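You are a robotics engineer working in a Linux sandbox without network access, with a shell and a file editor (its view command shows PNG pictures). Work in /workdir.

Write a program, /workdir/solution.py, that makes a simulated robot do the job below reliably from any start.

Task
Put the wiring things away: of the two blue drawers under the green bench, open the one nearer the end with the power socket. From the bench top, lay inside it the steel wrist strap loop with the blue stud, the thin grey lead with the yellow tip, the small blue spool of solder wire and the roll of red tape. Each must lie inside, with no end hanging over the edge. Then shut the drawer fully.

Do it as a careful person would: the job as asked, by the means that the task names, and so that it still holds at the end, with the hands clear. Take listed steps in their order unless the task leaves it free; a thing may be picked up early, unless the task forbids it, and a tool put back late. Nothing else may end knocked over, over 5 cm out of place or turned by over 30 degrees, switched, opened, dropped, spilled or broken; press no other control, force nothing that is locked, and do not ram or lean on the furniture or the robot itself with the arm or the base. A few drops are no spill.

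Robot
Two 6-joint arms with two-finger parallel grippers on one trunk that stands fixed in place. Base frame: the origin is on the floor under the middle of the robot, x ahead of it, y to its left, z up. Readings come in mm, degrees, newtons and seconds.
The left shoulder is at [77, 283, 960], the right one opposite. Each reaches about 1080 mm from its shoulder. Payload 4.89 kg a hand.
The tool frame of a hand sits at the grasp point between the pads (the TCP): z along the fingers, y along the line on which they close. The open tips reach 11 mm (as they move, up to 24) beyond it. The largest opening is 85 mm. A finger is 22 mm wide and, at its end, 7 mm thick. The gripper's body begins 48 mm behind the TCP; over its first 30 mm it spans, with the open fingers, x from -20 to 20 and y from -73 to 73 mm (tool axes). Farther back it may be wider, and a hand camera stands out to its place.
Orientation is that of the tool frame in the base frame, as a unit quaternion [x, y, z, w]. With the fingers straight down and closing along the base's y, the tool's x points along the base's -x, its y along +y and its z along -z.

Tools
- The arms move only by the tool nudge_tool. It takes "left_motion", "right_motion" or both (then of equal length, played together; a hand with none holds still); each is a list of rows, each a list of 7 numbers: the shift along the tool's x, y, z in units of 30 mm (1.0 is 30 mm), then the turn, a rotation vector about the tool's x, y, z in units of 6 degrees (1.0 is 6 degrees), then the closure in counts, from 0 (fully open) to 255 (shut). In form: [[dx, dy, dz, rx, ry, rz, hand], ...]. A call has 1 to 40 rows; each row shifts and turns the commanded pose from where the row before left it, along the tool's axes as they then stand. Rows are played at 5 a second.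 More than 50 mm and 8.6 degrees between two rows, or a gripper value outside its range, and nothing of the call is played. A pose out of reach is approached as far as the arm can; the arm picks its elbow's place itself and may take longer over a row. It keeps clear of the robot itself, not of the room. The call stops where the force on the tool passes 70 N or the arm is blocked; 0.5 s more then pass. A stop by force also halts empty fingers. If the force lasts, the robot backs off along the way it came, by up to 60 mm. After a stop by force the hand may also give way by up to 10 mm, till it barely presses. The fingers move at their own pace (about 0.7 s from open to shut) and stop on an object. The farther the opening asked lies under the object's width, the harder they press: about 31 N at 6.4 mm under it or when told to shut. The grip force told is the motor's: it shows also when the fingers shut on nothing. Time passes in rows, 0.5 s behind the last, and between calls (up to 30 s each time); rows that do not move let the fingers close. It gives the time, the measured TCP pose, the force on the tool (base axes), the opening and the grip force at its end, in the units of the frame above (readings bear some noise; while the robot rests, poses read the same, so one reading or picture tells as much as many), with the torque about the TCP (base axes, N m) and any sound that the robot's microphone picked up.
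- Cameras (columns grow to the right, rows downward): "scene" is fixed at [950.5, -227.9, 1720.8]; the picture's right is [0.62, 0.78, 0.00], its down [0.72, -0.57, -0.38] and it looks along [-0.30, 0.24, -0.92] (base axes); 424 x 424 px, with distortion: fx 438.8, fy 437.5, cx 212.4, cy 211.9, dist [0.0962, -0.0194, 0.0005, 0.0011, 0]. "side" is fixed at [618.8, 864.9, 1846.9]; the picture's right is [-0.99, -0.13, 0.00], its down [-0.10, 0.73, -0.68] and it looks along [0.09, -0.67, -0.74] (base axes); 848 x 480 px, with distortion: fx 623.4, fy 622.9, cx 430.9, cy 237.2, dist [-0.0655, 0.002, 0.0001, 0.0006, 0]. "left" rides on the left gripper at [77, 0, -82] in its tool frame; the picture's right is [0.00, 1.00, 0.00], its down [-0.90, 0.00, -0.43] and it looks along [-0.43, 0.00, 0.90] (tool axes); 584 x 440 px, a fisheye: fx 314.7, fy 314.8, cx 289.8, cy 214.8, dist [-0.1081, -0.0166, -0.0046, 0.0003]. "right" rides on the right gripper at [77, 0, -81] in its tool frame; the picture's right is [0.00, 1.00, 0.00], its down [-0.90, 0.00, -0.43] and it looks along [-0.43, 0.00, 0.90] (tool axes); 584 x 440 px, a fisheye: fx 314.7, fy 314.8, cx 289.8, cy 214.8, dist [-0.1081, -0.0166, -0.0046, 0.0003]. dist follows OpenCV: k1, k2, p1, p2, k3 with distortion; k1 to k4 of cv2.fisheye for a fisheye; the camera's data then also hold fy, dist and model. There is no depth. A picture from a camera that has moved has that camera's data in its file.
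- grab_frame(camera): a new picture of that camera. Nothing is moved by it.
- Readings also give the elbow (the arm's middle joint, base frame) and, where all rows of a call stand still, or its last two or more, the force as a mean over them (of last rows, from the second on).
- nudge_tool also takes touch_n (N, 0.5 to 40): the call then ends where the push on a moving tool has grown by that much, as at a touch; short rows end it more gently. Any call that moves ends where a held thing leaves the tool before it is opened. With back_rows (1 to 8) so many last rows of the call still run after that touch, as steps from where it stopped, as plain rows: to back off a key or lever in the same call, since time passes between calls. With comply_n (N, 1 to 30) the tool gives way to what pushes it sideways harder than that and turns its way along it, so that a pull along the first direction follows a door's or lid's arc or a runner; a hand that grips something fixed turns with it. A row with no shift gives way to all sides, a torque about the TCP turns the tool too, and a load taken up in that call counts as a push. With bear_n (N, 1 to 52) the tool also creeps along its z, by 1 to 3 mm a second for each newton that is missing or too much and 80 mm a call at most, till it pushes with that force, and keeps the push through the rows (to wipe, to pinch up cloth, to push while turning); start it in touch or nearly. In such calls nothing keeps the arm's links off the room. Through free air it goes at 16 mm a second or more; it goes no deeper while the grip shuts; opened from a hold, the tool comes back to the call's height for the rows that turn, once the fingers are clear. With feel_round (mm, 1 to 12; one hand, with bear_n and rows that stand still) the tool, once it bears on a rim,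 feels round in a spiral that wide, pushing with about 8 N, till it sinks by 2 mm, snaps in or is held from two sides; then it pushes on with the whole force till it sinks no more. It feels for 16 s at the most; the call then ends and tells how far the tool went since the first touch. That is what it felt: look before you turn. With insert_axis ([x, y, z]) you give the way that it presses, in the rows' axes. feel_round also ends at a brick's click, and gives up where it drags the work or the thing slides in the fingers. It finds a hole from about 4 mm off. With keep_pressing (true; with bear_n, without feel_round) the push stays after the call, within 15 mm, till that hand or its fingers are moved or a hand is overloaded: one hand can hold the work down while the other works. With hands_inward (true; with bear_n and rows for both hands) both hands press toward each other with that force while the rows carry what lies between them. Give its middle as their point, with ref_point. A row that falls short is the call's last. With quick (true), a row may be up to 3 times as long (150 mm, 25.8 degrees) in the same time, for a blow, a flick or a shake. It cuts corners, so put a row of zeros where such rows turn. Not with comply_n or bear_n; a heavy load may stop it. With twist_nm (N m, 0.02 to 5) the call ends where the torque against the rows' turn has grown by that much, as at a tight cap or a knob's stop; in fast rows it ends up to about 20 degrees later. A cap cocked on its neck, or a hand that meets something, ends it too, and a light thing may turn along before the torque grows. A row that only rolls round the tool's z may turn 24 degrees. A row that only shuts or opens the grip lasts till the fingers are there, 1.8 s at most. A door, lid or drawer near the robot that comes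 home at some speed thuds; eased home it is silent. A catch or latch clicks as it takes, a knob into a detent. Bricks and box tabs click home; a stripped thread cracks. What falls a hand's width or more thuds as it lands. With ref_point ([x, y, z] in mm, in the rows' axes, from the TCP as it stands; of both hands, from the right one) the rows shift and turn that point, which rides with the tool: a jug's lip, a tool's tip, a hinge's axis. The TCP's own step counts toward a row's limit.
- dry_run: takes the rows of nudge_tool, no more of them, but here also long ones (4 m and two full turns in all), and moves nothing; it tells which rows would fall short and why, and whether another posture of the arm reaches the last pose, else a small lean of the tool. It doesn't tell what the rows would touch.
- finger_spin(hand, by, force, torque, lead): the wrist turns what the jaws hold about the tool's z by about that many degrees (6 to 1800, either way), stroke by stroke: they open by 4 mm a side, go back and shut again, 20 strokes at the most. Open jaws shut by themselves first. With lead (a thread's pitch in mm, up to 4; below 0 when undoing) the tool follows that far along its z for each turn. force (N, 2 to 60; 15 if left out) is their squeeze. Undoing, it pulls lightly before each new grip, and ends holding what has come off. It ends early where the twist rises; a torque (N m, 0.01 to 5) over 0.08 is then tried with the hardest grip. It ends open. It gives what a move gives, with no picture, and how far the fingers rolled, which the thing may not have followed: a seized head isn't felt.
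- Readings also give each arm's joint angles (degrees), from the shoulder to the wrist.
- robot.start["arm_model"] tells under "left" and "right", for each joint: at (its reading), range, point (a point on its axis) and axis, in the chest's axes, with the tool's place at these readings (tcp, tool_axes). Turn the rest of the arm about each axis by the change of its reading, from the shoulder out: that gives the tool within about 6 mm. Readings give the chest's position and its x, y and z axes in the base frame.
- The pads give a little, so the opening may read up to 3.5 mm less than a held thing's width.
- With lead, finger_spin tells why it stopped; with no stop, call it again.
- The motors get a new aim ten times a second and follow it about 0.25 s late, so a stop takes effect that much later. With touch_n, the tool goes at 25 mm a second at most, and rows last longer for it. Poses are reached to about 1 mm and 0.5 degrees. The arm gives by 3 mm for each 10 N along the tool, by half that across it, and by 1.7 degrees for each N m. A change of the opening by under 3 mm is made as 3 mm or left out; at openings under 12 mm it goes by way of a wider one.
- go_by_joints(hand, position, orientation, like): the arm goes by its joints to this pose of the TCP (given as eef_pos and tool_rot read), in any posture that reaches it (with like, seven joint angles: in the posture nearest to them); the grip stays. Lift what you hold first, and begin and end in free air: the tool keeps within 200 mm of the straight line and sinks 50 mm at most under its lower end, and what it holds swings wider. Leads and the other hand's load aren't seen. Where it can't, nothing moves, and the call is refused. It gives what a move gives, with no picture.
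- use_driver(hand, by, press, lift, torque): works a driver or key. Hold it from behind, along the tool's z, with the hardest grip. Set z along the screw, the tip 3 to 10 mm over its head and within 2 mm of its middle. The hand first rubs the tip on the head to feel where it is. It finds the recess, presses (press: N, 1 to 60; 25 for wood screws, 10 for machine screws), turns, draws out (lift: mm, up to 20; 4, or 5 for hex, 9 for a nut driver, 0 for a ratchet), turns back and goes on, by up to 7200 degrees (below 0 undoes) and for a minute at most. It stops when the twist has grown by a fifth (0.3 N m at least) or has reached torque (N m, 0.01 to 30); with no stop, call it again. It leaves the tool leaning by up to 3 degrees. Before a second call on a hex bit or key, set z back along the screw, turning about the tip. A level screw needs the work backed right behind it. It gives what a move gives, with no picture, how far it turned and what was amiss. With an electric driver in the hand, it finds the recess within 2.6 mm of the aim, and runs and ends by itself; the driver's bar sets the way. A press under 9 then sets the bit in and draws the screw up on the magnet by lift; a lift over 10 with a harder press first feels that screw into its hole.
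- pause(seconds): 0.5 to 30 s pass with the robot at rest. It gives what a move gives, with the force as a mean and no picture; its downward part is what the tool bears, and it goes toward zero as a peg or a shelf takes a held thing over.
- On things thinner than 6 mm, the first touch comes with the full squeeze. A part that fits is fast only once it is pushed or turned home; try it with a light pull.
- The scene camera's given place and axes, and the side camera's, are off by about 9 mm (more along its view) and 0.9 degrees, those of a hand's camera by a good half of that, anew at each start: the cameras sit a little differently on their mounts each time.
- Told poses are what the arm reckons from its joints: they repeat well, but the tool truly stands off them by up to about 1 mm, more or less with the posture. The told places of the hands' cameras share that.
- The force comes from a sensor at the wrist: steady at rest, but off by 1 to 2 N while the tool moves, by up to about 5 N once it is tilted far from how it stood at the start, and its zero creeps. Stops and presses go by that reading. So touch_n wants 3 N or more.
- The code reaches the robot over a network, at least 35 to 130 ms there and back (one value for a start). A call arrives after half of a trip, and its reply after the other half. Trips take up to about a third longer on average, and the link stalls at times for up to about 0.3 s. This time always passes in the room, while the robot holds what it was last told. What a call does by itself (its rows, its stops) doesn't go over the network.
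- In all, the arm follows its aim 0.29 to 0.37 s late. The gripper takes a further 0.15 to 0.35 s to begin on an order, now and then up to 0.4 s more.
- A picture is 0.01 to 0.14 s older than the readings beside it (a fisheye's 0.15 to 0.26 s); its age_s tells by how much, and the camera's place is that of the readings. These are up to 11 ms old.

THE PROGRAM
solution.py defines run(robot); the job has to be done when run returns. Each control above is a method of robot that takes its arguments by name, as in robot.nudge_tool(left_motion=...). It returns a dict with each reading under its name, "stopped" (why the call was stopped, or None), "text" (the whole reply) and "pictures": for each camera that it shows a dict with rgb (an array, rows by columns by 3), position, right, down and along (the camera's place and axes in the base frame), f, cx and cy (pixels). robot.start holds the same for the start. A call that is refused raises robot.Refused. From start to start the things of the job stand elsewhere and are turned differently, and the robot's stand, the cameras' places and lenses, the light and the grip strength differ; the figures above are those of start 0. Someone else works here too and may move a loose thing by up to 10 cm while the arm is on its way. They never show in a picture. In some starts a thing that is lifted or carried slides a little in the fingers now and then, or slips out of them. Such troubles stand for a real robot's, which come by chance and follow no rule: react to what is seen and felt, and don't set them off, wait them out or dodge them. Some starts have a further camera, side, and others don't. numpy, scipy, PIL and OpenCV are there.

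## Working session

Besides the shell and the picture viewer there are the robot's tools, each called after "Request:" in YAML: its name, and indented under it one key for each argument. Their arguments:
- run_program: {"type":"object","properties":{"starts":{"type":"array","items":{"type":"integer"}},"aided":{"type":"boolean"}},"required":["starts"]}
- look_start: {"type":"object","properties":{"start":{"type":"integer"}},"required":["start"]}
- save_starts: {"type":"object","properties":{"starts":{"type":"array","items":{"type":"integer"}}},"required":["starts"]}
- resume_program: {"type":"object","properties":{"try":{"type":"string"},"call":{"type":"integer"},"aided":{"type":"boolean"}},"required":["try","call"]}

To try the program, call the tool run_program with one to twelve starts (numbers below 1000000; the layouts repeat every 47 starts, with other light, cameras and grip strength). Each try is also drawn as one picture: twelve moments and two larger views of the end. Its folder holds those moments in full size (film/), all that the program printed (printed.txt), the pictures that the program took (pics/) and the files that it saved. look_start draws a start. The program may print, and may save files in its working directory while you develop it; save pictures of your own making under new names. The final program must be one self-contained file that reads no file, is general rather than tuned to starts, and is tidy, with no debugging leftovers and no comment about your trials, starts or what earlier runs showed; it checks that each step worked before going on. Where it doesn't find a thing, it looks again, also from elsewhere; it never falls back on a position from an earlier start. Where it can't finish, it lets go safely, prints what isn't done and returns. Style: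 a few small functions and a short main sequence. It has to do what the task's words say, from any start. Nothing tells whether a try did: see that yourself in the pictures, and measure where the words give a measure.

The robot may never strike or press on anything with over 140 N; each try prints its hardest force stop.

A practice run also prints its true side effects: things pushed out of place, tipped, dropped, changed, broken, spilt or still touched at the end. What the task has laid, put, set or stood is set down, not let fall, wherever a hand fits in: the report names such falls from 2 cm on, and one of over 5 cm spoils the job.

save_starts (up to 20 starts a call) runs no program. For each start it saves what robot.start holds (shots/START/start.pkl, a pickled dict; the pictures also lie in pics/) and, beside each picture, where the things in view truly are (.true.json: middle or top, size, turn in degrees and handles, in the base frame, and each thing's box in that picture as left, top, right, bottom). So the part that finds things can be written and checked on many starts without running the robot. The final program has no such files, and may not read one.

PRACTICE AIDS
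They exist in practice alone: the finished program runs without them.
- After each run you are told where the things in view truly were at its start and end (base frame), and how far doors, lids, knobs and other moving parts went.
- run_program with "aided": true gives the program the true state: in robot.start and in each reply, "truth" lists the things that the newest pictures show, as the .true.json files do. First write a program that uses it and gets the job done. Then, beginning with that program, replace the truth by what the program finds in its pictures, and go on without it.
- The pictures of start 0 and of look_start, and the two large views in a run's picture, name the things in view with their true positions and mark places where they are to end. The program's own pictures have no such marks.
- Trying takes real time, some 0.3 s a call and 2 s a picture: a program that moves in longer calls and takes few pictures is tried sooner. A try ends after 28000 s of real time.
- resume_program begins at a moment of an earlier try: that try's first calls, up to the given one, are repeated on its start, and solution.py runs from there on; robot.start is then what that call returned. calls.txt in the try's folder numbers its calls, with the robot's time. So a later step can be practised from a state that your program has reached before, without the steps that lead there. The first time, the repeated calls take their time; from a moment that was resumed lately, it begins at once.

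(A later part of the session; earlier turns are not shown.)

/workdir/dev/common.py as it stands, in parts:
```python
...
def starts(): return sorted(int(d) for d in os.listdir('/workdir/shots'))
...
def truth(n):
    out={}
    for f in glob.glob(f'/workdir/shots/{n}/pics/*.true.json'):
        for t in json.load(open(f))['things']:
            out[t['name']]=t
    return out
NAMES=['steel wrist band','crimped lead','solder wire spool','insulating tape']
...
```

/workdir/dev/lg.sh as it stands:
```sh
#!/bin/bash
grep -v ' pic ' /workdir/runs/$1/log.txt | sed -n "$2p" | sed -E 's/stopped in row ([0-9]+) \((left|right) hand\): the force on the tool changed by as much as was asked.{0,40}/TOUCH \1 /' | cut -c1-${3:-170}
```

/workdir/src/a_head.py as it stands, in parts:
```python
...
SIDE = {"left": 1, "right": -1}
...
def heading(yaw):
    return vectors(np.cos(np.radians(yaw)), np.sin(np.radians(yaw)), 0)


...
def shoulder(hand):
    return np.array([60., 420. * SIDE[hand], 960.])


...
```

```bash
cd /workdir && cat dev/off.py dev/plan.py dev/common.py dev/mos.py; ls runs data; ls runs/009_start4 runs/009_start4/film
```

```text
import sys,glob,time,os,pickle
sys.path.insert(0,'/workdir/dev')
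import common
from common import load,truth,rpic,NAMES,starts
from mos import mosaic
for f in sorted(glob.glob('/workdir/src/*.py')): exec(compile(open(f).read(),f,'exec'))
np.set_printoptions(precision=1,suppress=True,linewidth=170)
TRUE=dict(zip(KINDS,NAMES))
def spose(s,h): return np.array(s[h+'_eef_pos']),Rotation.from_quat(s[h+'_tool_rot']).as_matrix()
def cal(n,fresh=False):
    f=f'/tmp/cal_{n}.pkl'
    if fresh or not os.path.exists(f):
        s=load(n);pickle.dump({h:calibrate(s['pictures'][h],*spose(s,h)) for h in SIDE},open(f,'wb'))
    return pickle.load(open(f,'rb'))
def tframe(n):
    t=truth(n%47);d=t['links drawer'];h=np.array(d['handles'][0]);c=np.array(d['centre'])
    return Frame(h*[1,1,0],np.degrees(np.arctan2(*(c-h)[1::-1])))
def view(f):
    n=int(f.split('start')[1].split('/')[0]);return View(rpic(f),*cal(n)[f[:-4].split('_')[-1]])
def views(d): return [view(f) for f in sorted(glob.glob(d+'/pics/*t.png'))]
def ortho(v,P):
    r,c=v.pixels(P);return cv2.remap(np.clip(v.picture['rgb'],0,255).astype('u1'),c.astype('f4'),r.astype('f4'),cv2.INTER_CUBIC)[:,:,::-1].copy()
def mark(im,v,P,col=(0,255,255),k=1):
    for r,c in v.pixels(np.reshape(P,(-1,3))).T: cv2.circle(im,(int(round((c+.5)*k-.5)),int(round((r+.5)*k-.5))),1,col,-1)
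def oview(v,fn,xs,ys,k,g,alpha=1.4):
    G=grid(np.arange(*xs,1/k),np.arange(*ys,1/k)).transpose(1,0,2)
    im=cv2.convertScaleAbs(ortho(v,fn(G[...,0],G[...,1])),alpha=alpha)
    for x in range(xs[0]//g*g,xs[1],g):
        X=int((x-xs[0])*k);im[::3,max(X,0)]=(0,255,255);cv2.putText(im,str(x),(X+2,12),0,.4,(0,255,255))
    for y in range(ys[0]//g*g,ys[1],g):
        Y=int((y-ys[0])*k);im[max(Y,0),::3]=(0,255,255);cv2.putText(im,str(y),(2,Y+12),0,.4,(0,255,255))
    return im
def show(*rows):
    rows=[np.hstack([np.pad(i,((0,max(j.shape[0] for j in r)-i.shape[0]),(0,2),(0,0))) for i in r]) for r in rows];W=max(r.shape[1] for r in rows)
    cv2.imwrite('/tmp/a.png',np.vstack([np.pad(x,((0,2),(0,W-x.shape[1]),(0,0))) for x in rows]))
from off import *
import copy
def base_scene():
    f='/tmp/scene.pkl'
    if not os.path.exists(f):
        F=tframe(10);sc=Scene(F)
        for v in views('/workdir/data/006_start10'):sc.see_mat(v)
        C=F.local(sc.clutter)
        sc=Scene(tframe(0));sc.pulled=312.9;sc.see_drawer(view('/workdir/data/007_start0/pics/027_left.png'))
        C=C[~((C[:,1]>150)&(C[:,0]<330)&((C[:,2]>845)|(C[:,1]<240)))]
        pickle.dump((C,sc.bare),open(f,'wb'))
    return pickle.load(open(f,'rb'))
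def scene_for(n):
    C,bare=base_scene();F=tframe(n);sc=Scene.__new__(Scene);sc.frame=F;sc.pulled=312.9;sc.clutter=F.base(C);sc.bare=bare;sc.things={}
    t=truth(n)
    for name in KINDS:
        T=t.get(TRUE[name])
        if T is None:continue
        c=np.array(T['centre'])-5*(name=='wrist strap')*heading(T['yaw']);c[2]=TOP
        sc.things[name]=Sighting(name,c,T['yaw'] if name in('lead','wrist strap') else 0.,1,3)
    return sc
def parked(): return {h:(np.array([350.,680*SIDE[h],1090]),pointing(0)) for h in SIDE}
tilt=lambda R:np.degrees(np.arccos(min(1,-R[2,2])))
if __name__=='__main__':
  for n in (map(int,sys.argv[1:]) if sys.argv[1:] else starts()):
    sc=scene_for(n);out=[];t0=time.time()
    for name in list(sc.things):
        th=sc.things[name];G=grasps(sc,th,parked());res=f'{name[:4]} NONE of {len(G)}'
        for k,g in enumerate(G[:40]):
            s=next(set_downs(sc,th,g),None)
            if s:
                p,R=g.poses[1];q,Q=s[1][1];foot=q+Q@R.T@(th.foot-p);load=in_hand(th,g)
                room=sc.room(g.hand,p[None],R[None],g.opening,but=name,ground=TOP)[0]
                r1=route(sc,g.hand,parked()[g.hand],g.poses[0],opening=85)
                del sc.things[name]
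                brink=sc.frame.base([EDGE+55,np.clip(sc.frame.local(th.foot)[1],-90,90),0])
                r2=route(sc,g.hand,backed(p,R,45/-R[2,2]),s[1][0],[brink],opening=KINDS[name].width,load=load)
                res='%s#%d %s t%2.0f sk%2.0f rm%2.0f %s h%3s(%3.0f,%4.0f)b%2.0f'%(name[:2],k,g.hand[0],tilt(R),abs((g.yaw-th.yaw+90)%180-90)*(name[0] in'wl'),room,'' if r1 else 'NOROUTE','%.0f'%(r2[2][0][2]-p[2]) if r2 else 'NOROUTE',*(sc.frame.local(foot)[:2]+[sc.pulled,0]),sc.bare_floor(placed(load,q,Q)).min())
                foot[2]=FLOOR;e=Q@R.T@heading(th.yaw);sc.things[name]=th._replace(foot=foot,yaw=np.degrees(np.arctan2(e[1],e[0])));Fl=sc.drawer_floor(3);sc.bare=np.minimum(sc.bare,np.maximum(0,cKDTree(placed(load,q,Q)[:,:2]).query(Fl[...,:2])[0]-4));break
        out.append(res)
    print('%2d'%n,' | '.join(out),'%.0fs'%(time.time()-t0),flush=True)
import pickle,json,glob,os,numpy as np,cv2
def starts(): return sorted(int(d) for d in os.listdir('/workdir/shots'))
def load(n): return pickle.load(open(f'/workdir/shots/{n}/start.pkl','rb'))
def truth(n):
    out={}
    for f in glob.glob(f'/workdir/shots/{n}/pics/*.true.json'):
        for t in json.load(open(f))['things']:
            out[t['name']]=t
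    return out
NAMES=['steel wrist band','crimped lead','solder wire spool','insulating tape']
def frame(t):
    d=t['links drawer'];h=np.array(d['handles'][0]);c=np.array(d['centre'])
    u=c-h;u[2]=0;u/=np.linalg.norm(u);v=np.array([-u[1],u[0],0])
    return h,u,v
def project(pic,P):
    d=np.asarray(P,float)-pic['position']
    x,y,z=d@np.array(pic['right']),d@np.array(pic['down']),d@np.array(pic['along'])
    k=pic['dist']
    if pic['model']=='fisheye':
        r=np.hypot(x,y)+1e-9;t=np.arctan2(r,z);t2=t*t
        s=t*(1+t2*(k[0]+t2*(k[1]+t2*(k[2]+t2*k[3]))))/r
        a,b=x*s,y*s;ok=t<1.15
    else:
        zz=np.maximum(z,1e-6);x=x/zz;y=y/zz;r2=x*x+y*y;ok=(z>0)&(r2<1.2)
        g=1+r2*(k[0]+r2*(k[1]+r2*k[4]))
        a=x*g+2*k[2]*x*y+k[3]*(r2+2*x*x);b=y*g+k[2]*(r2+2*y*y)+2*k[3]*x*y
    return np.where(ok,pic['f']*a+pic['cx'],-99),np.where(ok,pic['fy']*b+pic['cy'],-99)
def sample(pic,P):
    a,b=project(pic,P)
    return cv2.remap(pic['rgb'],a.astype('f4'),b.astype('f4'),cv2.INTER_LINEAR)
def rpic(f):
    p=json.load(open(f[:-4]+'.json'))
    for k in('position','right','down','along','dist'):p[k]=np.array(p[k],float)
    p['rgb']=np.ascontiguousarray(cv2.imread(f)[:,:,::-1]);p['file']=f
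    return p
def ray(pic,a,b):
    K=np.array([[pic['f'],0,pic['cx']],[0,pic['fy'],pic['cy']],[0,0,1.]])
    pts=np.array([[[a,b]]],float)
    x,y=(cv2.fisheye.undistortPoints if pic['model']=='fisheye' else cv2.undistortPoints)(pts,K,np.array(pic['dist']))[0,0]
    d=x*pic['right']+y*pic['down']+pic['along'];return d/np.linalg.norm(d)
def tri(obs):
    A=np.zeros((3,3));B=np.zeros(3)
    for p,a,b in obs:
        d=ray(p,a,b);M=np.eye(3)-np.outer(d,d);A+=M;B+=M@p['position']
    return np.linalg.solve(A,B)
import sys,cv2,numpy as np
def mosaic(ims,cols,H=440):
    ims=[cv2.resize(i,None,fx=H/i.shape[0],fy=H/i.shape[0],interpolation=cv2.INTER_AREA) for i in ims]
    rows=[np.hstack(ims[i:i+cols]) for i in range(0,len(ims),cols)]
    W=max(r.shape[1] for r in rows)
    return np.vstack([np.pad(r,((0,0),(0,W-r.shape[1]),(0,0))) for r in rows])
if __name__=='__main__':
    ims=[]
    for f in sys.argv[3:]:
        i=cv2.imread(f);cv2.putText(i,f.split('/')[-1][:-4],(3,18),0,.6,(0,255,255),2);ims.append(i)
    cv2.imwrite('/tmp/a.png',mosaic(ims,int(sys.argv[1]),int(sys.argv[2])))
data:
004_start20
005_start20
005_start35
006_start0
006_start10
006_start2
006_start20
006_start24
006_start25
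006_start28
006_start3
006_start30
006_start34
006_start38
006_start4
007_start0
008_start0
008_start24

runs:
004_start20
005_start20
005_start35
006_start0
006_start10
006_start2
006_start20
006_start24
006_start25
006_start28
006_start3
006_start30
006_start34
006_start38
006_start4
007_start0
008_start0
008_start24
009_start2
009_start24
009_start25
009_start28
009_start30
009_start34
009_start4
009_start6
runs/009_start4:
calls.txt
film
film.png
log.txt
pics
printed.txt
solution.py

runs/009_start4/film:
00_0s.png
01_18s.png
02_39s.png
03_65s.png
04_82s.png
05_99s.png
06_121s.png
07_150s.png
08_180s.png
09_222s.png
10_264s.png
11_307s.png
```

```bash
cd /workdir && dev/lg.sh 009_start2 '1,$' 190
```

```text
survey
    see tape [760.6 337.2 800. ] yaw 0 s1.00 d7.7 ok 
    see lead [ 827.5 -168.1  800. ] yaw 44 s0.88 d15.5 ok 
    see solder spool [ 959.  -239.1  800. ] yaw 0 s0.79 d23.0 ok 
  #1 t6 r 14 rows g0  [ 349.5 -680.2 1090.4] F [-0.1  0.3 -0.6] w 85.2 
  #3 t12 l 25 rows g0  [ 674.8  401.9 1048. ] F [-0.9 -1.1 -1.6] w 85.2 
    see tape [768.7 339.2 800. ] yaw 0 s1.00 d6.8 ok err [ 3.7  1.2 -9. ] tilt 0
  #7 t17 l 11 rows g0  [1016.5  408.4 1052.7] F [ 0.  -0.4 -1.1] w 85.2 
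  #11 t28 l 40 rows g0  [ 983.8  182.9 1052.3] F [-0.3 -0.3 -0.4] w 85.2 
  #12 t29 l 5 rows g0  [ 980.6  160.1 1052.1] F [-0.1 -1.  -1. ] w 85.2 
    see wrist strap [1056.3  -97.9  800. ] yaw 13 s0.99 d9.4 ok err [ 4.3  1.7 -8. ] tilt 0
    see solder spool [ 961.8 -232.8  800. ] yaw 0 s0.89 d15.5 ok err [  4.8   3.2 -18. ] tilt 0
  #16 t34 l 10 rows g0  [ 678.6  142.1 1048.2] F [-0.8  0.1 -1.5] w 85.2 
    see lead [ 828.6 -167.9  800. ] yaw 44 s0.93 d13.0 ok err [ 4.6  1.1 -4. ] tilt 0
    see tape [767.1 339.2 800. ] yaw 0 s0.98 d8.7 ok err [ 2.1  1.2 -9. ] tilt 0
  #20 t39 l 9 rows g0  [ 683.9 -117.7 1046.8] F [-0.6 -0.9 -1.1] w 85.2 
    see lead [ 828.6 -166.4  800. ] yaw 44 s0.99 d7.4 ok err [ 4.6  2.6 -4. ] tilt 0
    see solder spool [ 962.7 -234.2  800. ] yaw 0 s0.91 d12.2 ok err [  5.7   1.8 -18. ] tilt 0
  #23 t47 l 28 rows g0  [ 351.1  680.3 1095.2] F [0.8 0.2 0.1] w 85.2 
  #25 t55 r 38 rows g0  [ 971.2 -130.9 1054.6] F [ 0.7  0.1 -1. ] w 85.2 
    see wrist strap [1052.1  -98.8  800. ] yaw 12 s0.99 d6.2 ok err [ 0.1  0.8 -8. ] tilt 0
    see lead [ 822.5 -167.8  800. ] yaw 44 s1.00 d7.6 ok err [-1.5  1.2 -4. ] tilt 0
    see solder spool [ 956.3 -235.4  800. ] yaw 0 s1.00 d6.5 ok err [ -0.7   0.6 -18. ] tilt 0
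  #29 t66 r 40 rows g0  [1016.1 -350.1 1052.7] F [ 0.6  0.3 -0.6] w 85.2 
  #30 t68 r 5 rows g0  [1020.8 -372.8 1052. ] F [ 0.5  0.  -1.1] w 85.2 
  #34 t72 r 10 rows g0  [ 688.4 -377.2 1046.3] F [ 0.6 -0.1 -0.6] w 85.2 
    see lead [ 826.  -165.5  800. ] yaw 44 s0.99 d9.1 ok err [ 2.   3.5 -4. ] tilt 0
  #37 t78 r 13 rows g0  [ 348.8 -678.6 1090.3] F [ 0.8  0.3 -0.3] w 85.2 
  #39 t82 l 15 rows g0  [ 563.9  187.1 1000. ] F [0.3 0.4 0.3] w 85.2 
survey => Frame(origin=array([710.2, 162.5,   0. ]), yaw=np.float64(0.6450463878228765)) tape[767.1 339.2 800. ]0.98 lead[ 826.  -165.5  800. ]0.99 solder spool[ 956.3 -235.4  800. ]1.00 wri
slide_drawer 150 135
  #43 t87 l 14 rows g0  [669.3 162.3 734.5] F [-0.4 -0.9 -0.5] w 85.2 
  #44 t89 l 1 rows g165  [669.2 162.4 734.5] F [-0.3 -0.7 -0.6] w 30.5 
  #45 t90 l 3 rows g165  [690.3 162.2 689.9] F [-0.4 -0.5 -0.9] w 30.5 
  #46 t92 l 9 rows g165 {'touch_n': 10} [706.8 162.2 652.6] F [-0.2 -0.7 -0.6] w 30.5 
  #47 t94 l 1 rows g255  [705.4 162.  651.7] F [-4.6 -0.3 -0.8] w 11.5 
  #48 t97 l 10 rows g255 {'comply_n': 8} [560.4 160.2 652. ] F [10.7 -0.9 -0.8] w 11.2 
  #49 t98 l 1 rows g255  [560.4 160.2 652.1] F [-0.3  0.9 -0.9] w 11.2 
  #50 t99 l 1 rows g165  [560.1 160.7 652.7] F [-0.2 -0.2 -0.9] w 30.0 
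  #51 t101 l 7 rows g165  [522.5 160.6 734.6] F [-0.1 -0.4 -1.4] w 30.0 
slide_drawer => pulled 146.5 cpu 0.1
slide_drawer 345 315 285 255
  #53 t103 l 6 rows g165  [607.2 161.2 803.4] F [-0.1  0.  -0.3] w 30.0 
  #54 t104 l 1 rows g105  [607.2 161.1 803.4] F [ 0.   0.1 -0.4] w 50.0 
  #55 t106 l 3 rows g105  [607.4 160.9 752.5] F [ 0.2 -0.2  0.1] w 50.0 
  #56 t108 l 8 rows g105 {'touch_n': 10} [607.2 162.  713.6] F [0.3 0.1 0.4] w 50.0 
  #57 t110 l 1 rows g255  [606.2 161.9 713.5] F [-2.1  0.   0.3] w 16.0 
  #58 t113 l 14 rows g255 {'comply_n': 8} [412.6 159.6 713.5] F [11.7 -2.4  0.1] w 16.0 
  #59 t114 l 1 rows g255  [412.5 159.6 713.5] F [ 3.6 -2.9  0.1] w 16.0 
  #60 t116 l 1 rows g105  [412.2 160.6 713.2] F [ 0.5 -0.3  0. ] w 49.5 
  #61 t118 l 7 rows g105  [412.2 160.4 803.8] F [-0.1  0.  -0.4] w 49.5 
slide_drawer => pulled 341.3 cpu 0.1
look_inside
  #63 t122 l 14 rows g105  [577.7 160.9 877.9] F [0.  0.3 0. ] w 49.5 
  #64 t123 l 1 rows g0  [577.6 161.  877.9] F [-0.2  0.1 -0.1] w 85.2 
    see wrist strap [729.2  90.1 605. ] yaw 59 s0.33 d22.1 NO err [-322.9  189.8 -203. ] tilt 0
put_away wrist strap
line_up wrist strap
  #67 t129 l 17 rows g0  [ 348.8  679.7 1089.4] F [0.7 0.2 0.2] w 85.2 
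  #69 t136 r 28 rows g0  [ 997.7 -111.7  896.5] F [ 0.3  0.  -0.5] w 85.2 
line_up => right tilt 35 turn 0 span 809 roll -2 at [1048.1  -99.7  823.7] cpu 1.1
pick_up
  #72 t139 r 2 rows g0  [1012.4 -108.   876.7] F [ 0.6 -0.1 -0.9] w 85.2 
  #73 t142 r 14 rows g0 {'touch_n': 6} [1048.2  -99.1  823.8] F [ 0.6 -0.2 -0.3] w 85.2 
  #74 t144 r 1 rows g255  [1048.2  -99.2  824. ] F [ 0.6 -0.3 -0.3] w 63.5 
  #75 t146 r 5 rows g255  [1018.1 -106.9  868.7] F [ 0.7  0.2 -1.2] w 63.5 
  #77 t156 r 40 rows g255  [540.2 246.4 701.4] F [1.1 0.5 1.4] w 62.8 
  #78 t156 r 1 rows g255  [540.2 246.4 701.1] F [1.2 0.7 1.6] w 62.8 
set_down right
  #79 t158 r 4 rows g255  [493.5 267.6 653.5] F [1.5 0.7 1.6] w 62.8 
  #80 t161 r 10 rows g255 {'touch_n': 4} [493.  268.4 629.1] F [0.7 0.4 2.7] w 62.8 TOUCH 10 
  #81 t162 r 1 rows g30  [493.  268.4 629.1] F [0.7 0.4 2.2] w 74.8 
  #82 t164 r 6 rows g30  [538.5 242.5 702.6] F [0.7 0.9 1.5] w 74.8 
set_down => aim [493.3 268.1 628.7] cpu 0.0
look_inside
  #84 t169 r 21 rows g30  [577.1 161.5 879. ] F [ 1.   0.2 -0.5] w 74.8 
  #85 t170 r 1 rows g0  [577.  161.5 878.8] F [ 1.4  0.1 -0.7] w 85.2 
    see wrist strap [490.8 269.4 605. ] yaw 151 s0.87 d8.9 ok err [ 0.9 -1.5 -8. ] tilt 0
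put_away lead
line_up lead
  #89 t177 r 19 rows g0  [ 824.6 -166.6  915. ] F [ 0.8  0.1 -0.5] w 85.2 
    see lead [ 824.1 -170.5  800. ] yaw 44 s0.97 d4.4 ok err [ 0.1 -1.5 -4. ] tilt 0
    see solder spool [ 956.9 -236.2  800. ] yaw 0 s1.00 d4.9 ok err [ -0.1  -0.2 -18. ] tilt 0
  #93 t181 r 3 rows g0  [ 824.  -170.5  914.9] F [ 0.7  0.4 -0.1] w 85.2 
    see lead [ 824.5 -170.3  800. ] yaw 44 s0.96 d4.5 ok err [ 0.5 -1.3 -4. ] tilt 0
    see solder spool [ 956.9 -236.   800. ] yaw 0 s1.00 d4.8 ok err [ -0.1   0.  -18. ] tilt 0
line_up => right tilt 0 turn 0 span 701 roll 145 at [ 824.5 -170.3  824.8] cpu 1.6
pick_up
  #96 t184 r 1 rows g171  [ 824.1 -170.3  915.1] F [ 1.   0.6 -0.1] w 28.0 
  #97 t185 r 2 rows g171  [ 824.1 -170.5  889.6] F [ 0.2  0.1 -0.3] w 28.0 
  #98 t188 r 14 rows g171 {'touch_n': 6} [ 825.  -170.6  825.1] F [0.4 0.4 0. ] w 28.0 
  #99 t190 r 1 rows g255  [ 824.9 -170.4  824.3] F [ 0.3 -0.1  0.3] w 7.2 
  #100 t192 r 4 rows g255  [ 824.7 -170.7  870.2] F [ 0.4  0.3 -0.7] w 7.2 
  #102 t194 r 40 rows g255  [ 819.  -130.1  870.2] F [ 0.7  0.4 -0.2] w 0.0 stopped in row 8 (right hand): the held thing left the tool; the commanded pose is now the measured one
look_down_on
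  #104 t202 r 36 rows g255  [ 784.1 -130.3 1053.7] F [ 0.5  0.2 -1.2] w 0.0 
  #105 t204 r 1 rows g0  [ 784.  -130.2 1053.6] F [ 0.6  0.  -0.8] w 85.2 
    see lead [ 821.2 -148.1  800. ] yaw 65 s1.00 d5.9 ok err [-0.8  0.9 -4. ] tilt 0
put_away TROUBLE the right hand did not arrive: stopped in row 8 (right hand): the held thing left the tool; the commanded pose is now the measured one
put_away lead
line_up lead
  #109 t215 r 38 rows g0  [ 821.1 -147.9  914.6] F [0.5 0.3 0.4] w 85.2 
    see lead [ 822.2 -150.4  800. ] yaw 65 s0.99 d3.9 ok err [ 0.2 -1.4 -4. ] tilt 0
line_up => right tilt 0 turn 0 span 705 roll 125 at [ 822.2 -150.4  824.8] cpu 0.9
pick_up
  #112 t218 r 1 rows g171  [ 821.2 -147.9  914.5] F [0.6 0.4 0.1] w 28.5 
  #113 t219 r 2 rows g171  [ 822.5 -149.9  889.8] F [ 0.2  0.7 -0.1] w 28.5 
  #114 t223 r 14 rows g171 {'touch_n': 6} [ 822.4 -150.2  824.3] F [0.7 0.2 0.2] w 28.5 
  #115 t224 r 1 rows g255  [ 822.4 -150.2  824.3] F [0.5 0.5 0.4] w 7.2 
  #116 t226 r 4 rows g255  [ 822.  -150.2  870. ] F [ 0.5  0.5 -0.3] w 7.2 
  #118 t235 r 40 rows g255  [633.7 233.6 871.4] F [ 0.7  0.2 -0.2] w 7.2 
  #119 t238 r 9 rows g255  [616.7 251.  720.9] F [ 0.7  0.9 -0.1] w 7.2 
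set_down right
  #120 t239 r 4 rows g255  [616.4 251.1 655.7] F [ 0.3  0.7 -0.5] w 7.2 
  #121 t242 r 11 rows g255 {'touch_n': 4} [615.6 250.4 633.9] F [0.3 0.7 0.2] w 7.2 TOUCH 10 
  #122 t243 r 1 rows g198  [615.6 250.4 633.9] F [ 0.6  0.7 -0.1] w 18.8 
  #123 t245 r 7 rows g198  [615.7 250.8 724.2] F [ 0.6  0.7 -0.1] w 18.8 
set_down => aim [616.  250.5 629.8] cpu 0.0
look_inside
  #125 t250 r 17 rows g198  [578.4 161.2 877.6] F [ 0.6  0.6 -0.1] w 18.8 
  #126 t251 r 1 rows g0  [578.4 161.2 877.5] F [ 0.5  0.7 -0.2] w 85.2 
    see wrist strap [490.7 269.5 605. ] yaw 150 s0.87 d8.9 ok err [ 0.8 -1.4 -8. ] tilt 0
    see lead [596.7 181.8 605. ] yaw 25 s0.90 d8.2 ok err [-19.3 -68.2  -7. ] tilt 2
put_away solder spool
line_up solder spool
  #130 t258 r 15 rows g0  [ 947.2 -237.   913.9] F [ 0.1  0.7 -0.3] w 85.2 
    see solder spool [ 957.5 -236.5  800. ] yaw 0 s1.00 d3.8 ok err [  0.5  -0.5 -18. ] tilt 0
line_up => right tilt 5 turn 0 span 791 roll 3 at [ 956.7 -236.5  823.8] cpu 1.2
pick_up
  #133 t260 r 2 rows g0  [ 951.4 -236.3  888.3] F [ 0.8  0.9 -0.2] w 85.2 
  #134 t264 r 14 rows g0 {'touch_n': 6} [ 957.1 -236.2  823.9] F [0.8 1.  0.3] w 85.2 
  #135 t266 r 1 rows g255  [ 957.  -236.3  824. ] F [0.8 1.5 0.2] w 55.5 
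  #136 t268 r 4 rows g255  [ 952.9 -235.8  868.2] F [ 0.4  0.3 -3.5] w 55.5 
  #138 t272 r 33 rows g255  [838.6 -19.3 868.9] F [ 0.5  0.2 -0.5] w 5.2 stopped in row 12 (right hand): the held thing left the tool; the commanded pose is now the measured one
  #140 t275 r 12 rows g255  [ 948.5 -236.9  913.1] F [ 0.3  1.2 -0.2] w 0.0 
set_down right
  #141 t276 r 3 rows g255  [ 956.8 -235.9  848.5] F [ 0.4  0.2 -0.4] w 0.0 
  #142 t279 r 10 rows g255 {'touch_n': 4} [ 956.1 -236.5  824.8] F [0.3 0.8 0.9] w 0.0 TOUCH 10 
  #143 t280 r 1 rows g219  [ 956.2 -236.5  825.2] F [ 0.6 -0.1  0.9] w 12.0 
  #144 t282 r 7 rows g219  [ 948.9 -236.2  914. ] F [ 0.2  0.5 -0.3] w 12.0 
set_down => aim [ 956.7 -236.5  823.8] cpu 0.0
look_down_on
  #146 t288 r 24 rows g219  [ 914.  -237.4 1053.4] F [ 0.2  0.5 -0.9] w 12.0 
  #147 t290 r 1 rows g0  [ 914.1 -237.4 1053.2] F [ 0.3  0.3 -0.9] w 85.2 
look_inside
  #150 t297 r 24 rows g0  [ 348.6 -678.4 1091. ] F [0.4 1.1 0.2] w 85.2 
  #152 t302 l 17 rows g0  [577.9 160.8 877.6] F [ 0.1  0.4 -0.4] w 85.2 
    see wrist strap [486.2 268.5 605. ] yaw 136 s0.86 d9.3 ok err [-3.7 -2.3 -8. ] tilt 0
    see lead [648.1 151.3 605. ] yaw 99 s0.90 d9.0 ok err [ 32.1 -98.7  -7. ] tilt 2
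put_away TROUBLE it does not lie in the drawer
put_away solder spool
line_up solder spool
  #156 t309 l 25 rows g0  [ 681.1  397.4 1047.2] F [-0.7 -1.  -1.9] w 85.2 
    see solder spool [845.8 -63.1 800. ] yaw 0 s0.77 d21.6 ok err [  5.8   0.9 -18. ] tilt 0
    see tape [768.9 338.9 800. ] yaw 0 s0.99 d6.9 ok err [ 3.9  0.9 -9. ] tilt 0
  #159 t315 l 13 rows g0  [ 348.5  678.4 1090.4] F [0.5 0.3 0.1] w 85.2 
  #161 t321 r 22 rows g0  [847.9 -65.4 913.5] F [-0.3  0.7 -0.1] w 85.2 
    see solder spool [840.5 -63.9 800. ] yaw 0 s1.00 d3.6 ok err [  0.5   0.1 -18. ] tilt 0
  #165 t325 r 3 rows g0  [841.2 -64.4 913. ] F [0.8 0.6 0.3] w 85.2 
    see solder spool [840.5 -64.2 800. ] yaw 0 s1.00 d3.6 ok err [  0.5  -0.2 -18. ] tilt 0
line_up => right tilt 0 turn 210 span 755 roll -14 at [840.5 -64.2 822.9] cpu 3.8
pick_up
  #168 t328 r 2 rows g0  [840.2 -63.7 887.8] F [0.4 0.3 0. ] w 85.2 
  #169 t332 r 14 rows g0 {'touch_n': 6} [840.8 -64.2 823. ] F [0.3 1.1 1. ] w 85.2 
  #170 t334 r 1 rows g255  [840.7 -64.2 823.1] F [0.5 0.5 0.6] w 54.8 
  #171 t335 r 4 rows g255  [840.8 -64.3 867.5] F [ 0.1  0.5 -2.8] w 54.8 
  #173 t343 r 34 rows g255  [547.8  89.7 717.5] F [ 0.3  0.6 -2. ] w 54.5 
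set_down right
  #174 t345 r 4 rows g255  [547.8  89.1 652.6] F [ 0.1  1.1 -2.2] w 54.5 
  #175 t347 r 10 rows g255 {'touch_n': 4} [547.7  89.  633.3] F [ 0.1  0.9 -2.2] w 54.5 TOUCH 9 
  #176 t349 r 1 rows g54  [547.7  89.1 633.4] F [0.4 0.9 0.7] w 66.8 
  #177 t351 r 6 rows g54  [547.4  88.5 724.1] F [0.5 0.5 0.1] w 66.8 
set_down => aim [547.8  88.7 627.9] cpu 0.0
look_inside
  #179 t356 r 21 rows g54  [577.6 160.8 877.3] F [ 0.1  0.6 -0.1] w 66.8 
  #180 t357 r 1 rows g0  [577.6 160.7 877.3] F [0.3 0.5 0.3] w 84.8 
    see wrist strap [490.6 269.7 605. ] yaw 149 s0.85 d9.2 ok err [ 0.8 -1.1 -8. ] tilt 0
    see lead [681.9 166.4 605. ] yaw 135 s0.90 d9.3 ok err [ 65.9 -83.6  -7. ] tilt 2
    see solder spool [548.4  88.1 605. ] yaw 0 s1.00 d6.2 ok err [  0.4  -0.9 -18. ] tilt 0
put_away tape
line_up tape
  #183 t365 r 24 rows g0  [ 349.6 -679.6 1089.1] F [ 0.6  0.6 -0.1] w 84.8 
  #185 t371 l 22 rows g0  [768.9 314.  909.7] F [ 0.5 -0.7 -0.4] w 85.2 
    see tape [765.7 334.9 800. ] yaw 0 s0.90 d6.3 ok err [ 0.7 -3.1 -9. ] tilt 0
  #189 t374 l 3 rows g0  [765.1 309.8 909.5] F [ 0.3 -0.8 -0.3] w 85.2 
    see tape [765.8 334.5 800. ] yaw 0 s0.90 d6.3 ok err [ 0.8 -3.5 -9. ] tilt 0
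line_up => left tilt 15 turn 90 span 617 roll -91 at [765.8 332.5 823.4] cpu 2.2
pick_up
  #192 t377 l 2 rows g0  [765.7 315.7 886.9] F [ 0.3 -0.6 -0.4] w 85.2 
  #193 t381 l 15 rows g0 {'touch_n': 6} [766.  332.4 823. ] F [ 0.4 -0.5  0.3] w 85.2 
  #194 t383 l 1 rows g255  [766.1 332.3 823.1] F [ 0.3 -0.5 -0.2] w 62.0 
  #195 t385 l 4 rows g255  [765.4 320.9 868.8] F [ 0.2 -0.6  0. ] w 62.0 
  #197 t394 l 40 rows g255  [575.9  44.2 759. ] F [-0.1  0.9 -0.2] w 60.8 
  #198 t395 l 3 rows g255  [576.2  44.2 715.2] F [-0.3  0.7 -0.1] w 60.8 
set_down left
  #199 t397 l 4 rows g255  [583.2  21.2 653. ] F [ 0.1  0.8 -0.2] w 60.8 
  #200 t400 l 10 rows g255 {'touch_n': 4} [584.   20.7 628.1] F [0.  0.4 0.6] w 60.8 TOUCH 10 
  #201 t401 l 1 rows g36  [583.2  21.4 628.2] F [-0.2  0.5  0.4] w 73.5 
  #202 t403 l 6 rows g36  [577.1  43.5 715. ] F [ 0.   0.8 -0.3] w 73.5 
set_down => aim [583.1  21.  628.4] cpu 0.0
look_inside
  #204 t406 l 12 rows g36  [578.1 161.5 877.6] F [-0.1  0.1 -0.4] w 73.5 
  #205 t408 l 1 rows g0  [578.  161.5 877.5] F [ 0.3  0.1 -0.3] w 85.2 
    see wrist strap [485.8 268.4 605. ] yaw 137 s0.84 d9.8 ok err [-4.1 -2.5 -8. ] tilt 0
    see lead [593.8 177.4 605. ] yaw 30 s0.90 d8.4 ok err [-22.2 -72.6  -7. ] tilt 2
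    see solder spool [545.3  87.3 605. ] yaw 0 s1.00 d6.4 ok err [ -2.7  -1.7 -18. ] tilt 0
    see tape [582.5  13.3 605. ] yaw 0 s0.89 d9.6 ok err [-2.5 -2.7 -9. ] tilt 0
put_away wrist strap
put_away lead
put_away solder spool
put_away tape
slide_drawer 125
  #209 t413 l 14 rows g0  [413.2 159.1 803.5] F [ 0.1 -0.2 -0.1] w 85.2 
  #210 t414 l 1 rows g105  [413.1 159.1 803.5] F [0.2 0.1 0.1] w 50.5 
  #211 t416 l 3 rows g105  [412.1 159.3 753.1] F [-0.1  0.5  0.2] w 50.5 
  #212 t418 l 9 rows g105 {'touch_n': 10} [412.4 159.3 712.5] F [0.2 0.4 0.1] w 50.5 
  #213 t420 l 1 rows g255  [412.6 159.3 712.5] F [2.  0.4 0.8] w 16.0 
  #214 t423 l 15 rows g255 {'comply_n': 8} [623.9 161.8 712.5] F [-10.7   0.2   1.2] w 16.0 
  #215 t425 l 1 rows g255  [623.8 161.8 712.5] F [ 3.8 -2.5 -3. ] w 16.0 
  #216 t428 l 1 rows g105  [624.1 161.7 711.4] F [0.  0.1 0. ] w 49.5 
  #217 t430 l 7 rows g105  [623.5 162.3 803.3] F [-0.1  0.2 -0.1] w 49.5 
slide_drawer => pulled 129.9 cpu 0.1
slide_drawer 0
  #219 t432 l 6 rows g105  [538.5 160.5 734.8] F [-0.3 -0.7 -1. ] w 49.5 
  #220 t433 l 1 rows g165  [538.5 160.5 734.6] F [ 0.  -0.5 -0.9] w 29.5 
  #221 t435 l 3 rows g165  [560.  160.1 690.1] F [-0.4 -0.5 -0.8] w 29.5 
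  #222 t437 l 9 rows g165 {'touch_n': 10} [578.2 161.6 653.5] F [-0.3 -0.2 -0.6] w 29.5 
  #223 t439 l 1 rows g255  [577.7 161.6 653.3] F [ 1.  -0.8 -0.5] w 11.5 
  #224 t441 l 9 rows g255 {'comply_n': 8} [696.1 163.1 652.8] F [-11.    0.9   2.5] w 11.5 
  #225 t445 l 36 rows g255 {'touch_n': 15} [704.9 163.  652.7] F [-1.5  0.4 -0.6] w 11.5 TOUCH 15 
  #226 t446 l 1 rows g165  [704.9 163.  652.7] F [-0.7 -0.6 -0.7] w 30.0 
  #227 t448 l 6 rows g165  [666.6 162.9 734.8] F [ 0.  -0.8 -1.1] w 30.0 
slide_drawer => pulled 2.0 cpu 0.1
  #228 t453 l 19 rows g165  [ 347.2  678.1 1089.2] F [-0.1 -0.3  0.1] w 30.0 
cpu 23.952846932
```

```bash
cd /workdir && dev/lg.sh 009_start4 '/^put_away sold/,/^put_away tape/' 170 | head -30; echo; dev/lg.sh 009_start25 '1,$' 260 | head -30; echo; dev/lg.sh 009_start24 '/^put_away lead/,/^put_away sold/' 170 | head -40
```

```text
put_away solder spool
line_up solder spool
  #112 t213 r 24 rows g0  [ 349.9 -680.7 1084.5] F [ 0.1 -0.1  0. ] w 84.7 
  #114 t222 l 39 rows g0  [972.8  80.4 882. ] F [-0.6  0.1 -0.3] w 85.1 
    see solder spool [1110.9  128.5  800. ] yaw 0 s1.00 d5.4 ok err [  1.9   0.5 -18. ] tilt 0
line_up TROUBLE no free way within reach
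put_away TROUBLE no free way within reach
put_away solder spool
line_up solder spool
line_up TROUBLE no free way within reach
put_away TROUBLE no free way within reach
put_away solder spool
line_up solder spool
line_up TROUBLE no free way within reach
put_away TROUBLE no free way within reach
put_away tape
put_away solder spool
line_up solder spool
line_up TROUBLE no free way within reach
put_away TROUBLE no free way within reach
put_away solder spool
line_up solder spool
line_up TROUBLE no free way within reach
put_away TROUBLE no free way within reach
put_away solder spool
line_up solder spool
line_up TROUBLE no free way within reach
put_away TROUBLE no free way within reach
put_away tape

survey
    see tape [ 621.3 -366.1  800. ] yaw 0 s0.87 d15.4 ok 
    see wrist strap [ 459.1 -603.9  800. ] yaw 186 s1.00 d6.3 ok 
    see lead [ 314.9 -646.9  800. ] yaw 219 s1.00 d5.6 ok 
  #1 t4 r 6 rows g0  [ 349.5 -680.9 1090.5] F [-0.3  0.7 -0.6] w 85.1 
  #3 t9 l 20 rows g0  [ 685.3 -209.5 1047.7] F [-1.   0.4 -1.8] w 85.1 
    see tape [ 629.2 -364.1  800. ] yaw 0 s0.98 d7.8 ok err [ 3.2 -0.1 -9. ] tilt 0
  #6 t16 l 25 rows g0  [ 345.5  677.9 1091.8] F [-0.4 -0.9 -0.7] w 85.1 
  #8 t22 r 25 rows g0  [ 905.6 -472.1 1052.9] F [-0.3  0.9  0. ] w 85.1 
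    see solder spool [ 693.  -838.4  800. ] yaw 0 s0.82 d17.6 ok err [  0.    2.6 -18. ] tilt 0
  #12 t26 r 9 rows g0  [ 704.7 -637.6 1053.5] F [0.4 1.5 0.5] w 85.1 
    see solder spool [ 692.5 -840.   800. ] yaw 0 s1.00 d7.5 ok err [ -0.5   1.  -18. ] tilt 0
  #16 t31 r 11 rows g0  [ 487.4 -375.7 1049.6] F [0.5 1.6 0.3] w 85.1 
    see tape [ 626.  -364.4  800. ] yaw 0 s0.99 d7.0 ok err [-0.  -0.4 -9. ] tilt 0
  #19 t37 r 17 rows g0  [ 350.6 -679.9 1089.6] F [ 0.  -0.1  0.1] w 85.1 
  dry left hand would fall short: row 31, 32, 33, 34, 35, 36, 37, 38, 39, 40 (row 31: the arm would meet the other arm; short by 6.0 mm and 1.0 degrees; no clear posture reaches the last pose from here; it does with the tool turned by [-14.0, 16.0, -21.0] degr
survey TROUBLE no free way within reach
Traceback (most recent call last):
  File "solution.py", line 876, in run
    try: _run(_Spy(robot))
         ~~~~^^^^^^^^^^^^^
  File "solution.py", line 818, in run
    scene = survey(body)
  File "solution.py", line 853, in g
    try: r = f(*a, **k)
             ~^^^^^^^^^
  File "solution.py", line 660, in survey
    for view in look_over_bench(body, scene):
                ~~~~~~~~~~~~~~~^^^^^^^^^^^^^
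  File "solution.py", line 639, in look_over_bench

put_away lead
line_up lead
  #96 t180 r 22 rows g0  [1008.3 -127.5  879.4] F [-0.6 -0.8 -1.9] w 84.7 
    see lead [1063.6  -68.9  800. ] yaw 286 s1.00 d4.3 ok err [ 1.6  1.1 -4. ] tilt 0
draw_round
  #99 t186 r 19 rows g0 {'touch_n': 6} [1055.3  -75.4  815.6] F [-1.1 -0.6 -0.8] w 84.7 
  #100 t190 r 15 rows g0 {'touch_n': 6} [1006.6 -126.2  815.7] F [-0.2 -0.1 -1.7] w 84.7 
  #101 t192 r 6 rows g0  [ 958.6 -175.7  873.8] F [-0.4 -0.9 -1.9] w 84.7 
    see lead [1026.9  -97.2  800. ] yaw 270 s1.00 d4.7 ok err [ 0.9  1.8 -4. ] tilt 0
  #105 t196 r 6 rows g0  [1000.3 -170.6  882.5] F [-0.2 -1.  -1.6] w 84.7 
    see lead [1026.3  -97.5  800. ] yaw 271 s1.00 d4.2 ok err [ 0.3  1.5 -4. ] tilt 0
draw_round
  #108 t202 r 19 rows g0 {'touch_n': 6} [1023.2 -106.6  815.9] F [-0.6 -1.1 -1.3] w 84.7 
  #109 t206 r 15 rows g0 {'touch_n': 6} [1000.  -172.7  815.8] F [ 0.2 -0.6 -1.1] w 84.7 
  #110 t208 r 6 rows g0  [ 975.9 -237.9  873.7] F [ 0.2 -0.8 -1.7] w 84.7 
    see lead [1026.5  -96.1  800. ] yaw 270 s0.97 d6.6 ok err [ 0.5  2.9 -4. ] tilt 0
  #114 t211 r 4 rows g0  [1002.4 -163.9  889. ] F [-0.2 -1.  -1.7] w 84.7 
    see lead [1026.6  -97.5  800. ] yaw 271 s1.00 d4.1 ok err [ 0.6  1.5 -4. ] tilt 0
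draw_round
  #117 t218 r 20 rows g0 {'touch_n': 6} [1023.3 -106.   815.8] F [ 0.  -0.8 -1.3] w 84.7 
  #118 t221 r 15 rows g0 {'touch_n': 6} [ 999.4 -171.3  815.8] F [ 0.5 -0.7 -1.3] w 84.7 
  #119 t223 r 6 rows g0  [ 978.4 -231.1  879.4] F [ 0.1 -1.3 -0.9] w 84.7 
    see lead [1026.5  -96.6  800. ] yaw 270 s0.99 d5.6 ok err [ 0.5  2.4 -4. ] tilt 0
  #123 t227 r 4 rows g0  [1000.9 -165.   889.2] F [ 0.  -1.3 -1.4] w 84.7 
    see lead [1026.6  -97.3  800. ] yaw 271 s1.00 d4.1 ok err [ 0.6  1.7 -4. ] tilt 0
draw_round
  #126 t233 r 20 rows g0 {'touch_n': 6} [1024.7 -105.9  817.7] F [-0.2 -0.8 -1.6] w 84.7 
  #127 t237 r 15 rows g0 {'touch_n': 6} [1000.8 -171.7  817.4] F [ 0.3 -0.6 -1.3] w 84.7 
  #128 t239 r 7 rows g0  [ 978.7 -231.7  880.4] F [ 0.6 -1.  -1.8] w 84.7 
    see lead [1026.6  -96.2  800. ] yaw 270 s0.99 d5.6 ok err [ 0.6  2.8 -4. ] tilt 0
  #132 t243 r 4 rows g0  [1002.1 -165.1  889.3] F [-0.1 -1.  -0.8] w 84.7 
    see lead [1026.5  -97.5  800. ] yaw 271 s1.00 d4.1 ok err [ 0.5  1.5 -4. ] tilt 0
draw_round
  #135 t249 r 20 rows g0 {'touch_n': 6} [1022.9 -106.4  816.1] F [ 0.  -0.7 -1.1] w 84.7 
  #136 t253 r 14 rows g0 {'touch_n': 6} [ 999.  -171.7  815.7] F [0.8 1.1 1.8] w 84.7 
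  #137 t254 r 6 rows g0  [ 977.7 -232.7  878.2] F [ 0.1 -1.  -1.6] w 84.7 
    see lead [1026.7  -96.7  800. ] yaw 270 s0.99 d5.7 ok err [ 0.7  2.3 -4. ] tilt 0
  #141 t258 r 4 rows g0  [1002.2 -164.5  889.5] F [ 0.  -1.8 -1.3] w 84.7 
    see lead [1026.5  -97.8  800. ] yaw 271 s1.00 d4.1 ok err [ 0.5  1.2 -4. ] tilt 0
draw_round
```

View /workdir/runs/009_start4/film.png

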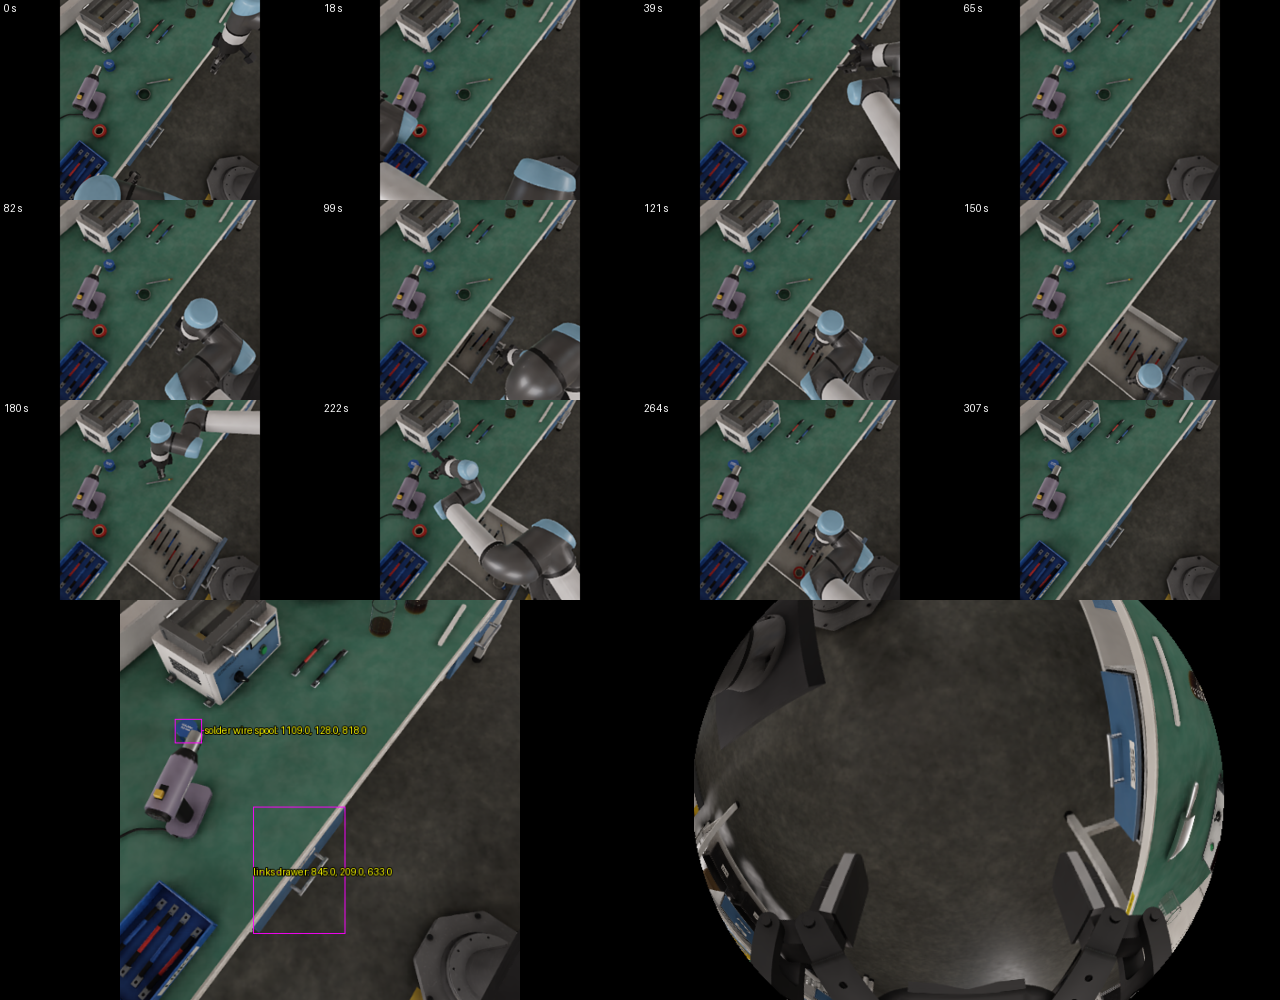

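```bash
cd /workdir && cat > dev/moves.py <<'E'
import re,sys,glob,numpy as np
for d in sys.argv[1:]:
    last={};out=[];slip=False
    for l in open(d+'/log.txt'):
        if 'left the tool' in l and '#' in l: out.append('SLIP');slip=True
        if l.startswith('draw_'):slip=True
        m=re.match(r'\s+see ([a-z ]+) \[([^\]]+)\].* ok err \[([^\]]+)\]',l)
        if m:
            p=np.array(m[2].split(),float);t=p-np.array(m[3].split(),float)
            if p[2]==800:
                if m[1] in last and np.linalg.norm(t-last[m[1]])>8: out.append(f'{m[1]} {last[m[1]][:2].round()}->{t[:2].round()} d{np.linalg.norm(t-last[m[1]]):.0f}')
                last[m[1]]=t
    print(d.split('/')[-1],*out,sep=' | ')
E
python dev/moves.py runs/008* runs/009*
cat > /tmp/mc.py <<'E'
import sys;sys.path.insert(0,'/workdir/dev')
from off import *
rng=np.random.default_rng(0);D=[]
for n in starts():
    t=truth(n)
    for k in NAMES:
        if k in t:
            c=np.array(t[k]['centre'])+rng.uniform(50,100,(500,1))*heading(rng.uniform(0,360,500))
            D.append(np.min([np.linalg.norm((c-shoulder(h))[:,:2],axis=1) for h in SIDE],0))
D=np.array(D)
for r in (1040,1060,1080,1090,1105,1120):print(r,(D>r).mean())
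E
python /tmp/mc.py
```

```text
008_start0 | solder spool [ 819. -215.]->[ 794. -188.] d37 | tape [781. 158.]->[782.  87.] d71
008_start24
009_start2 | SLIP | lead [ 824. -169.]->[ 822. -149.] d20 | SLIP | solder spool [ 957. -236.]->[840. -64.] d208
009_start24 | lead [1062.  -70.]->[1026.  -99.] d46
009_start25
009_start28
009_start30 | SLIP | solder spool [1042. -233.]->[ 885. -179.] d166
009_start34
009_start4 | solder spool [1047.   77.]->[1109.  128.] d80
009_start6
1040 0.06
1060 0.043234042553191486
1080 0.028553191489361703
1090 0.02219148936170213
1105 0.013223404255319149
1120 0.006446808510638298
```

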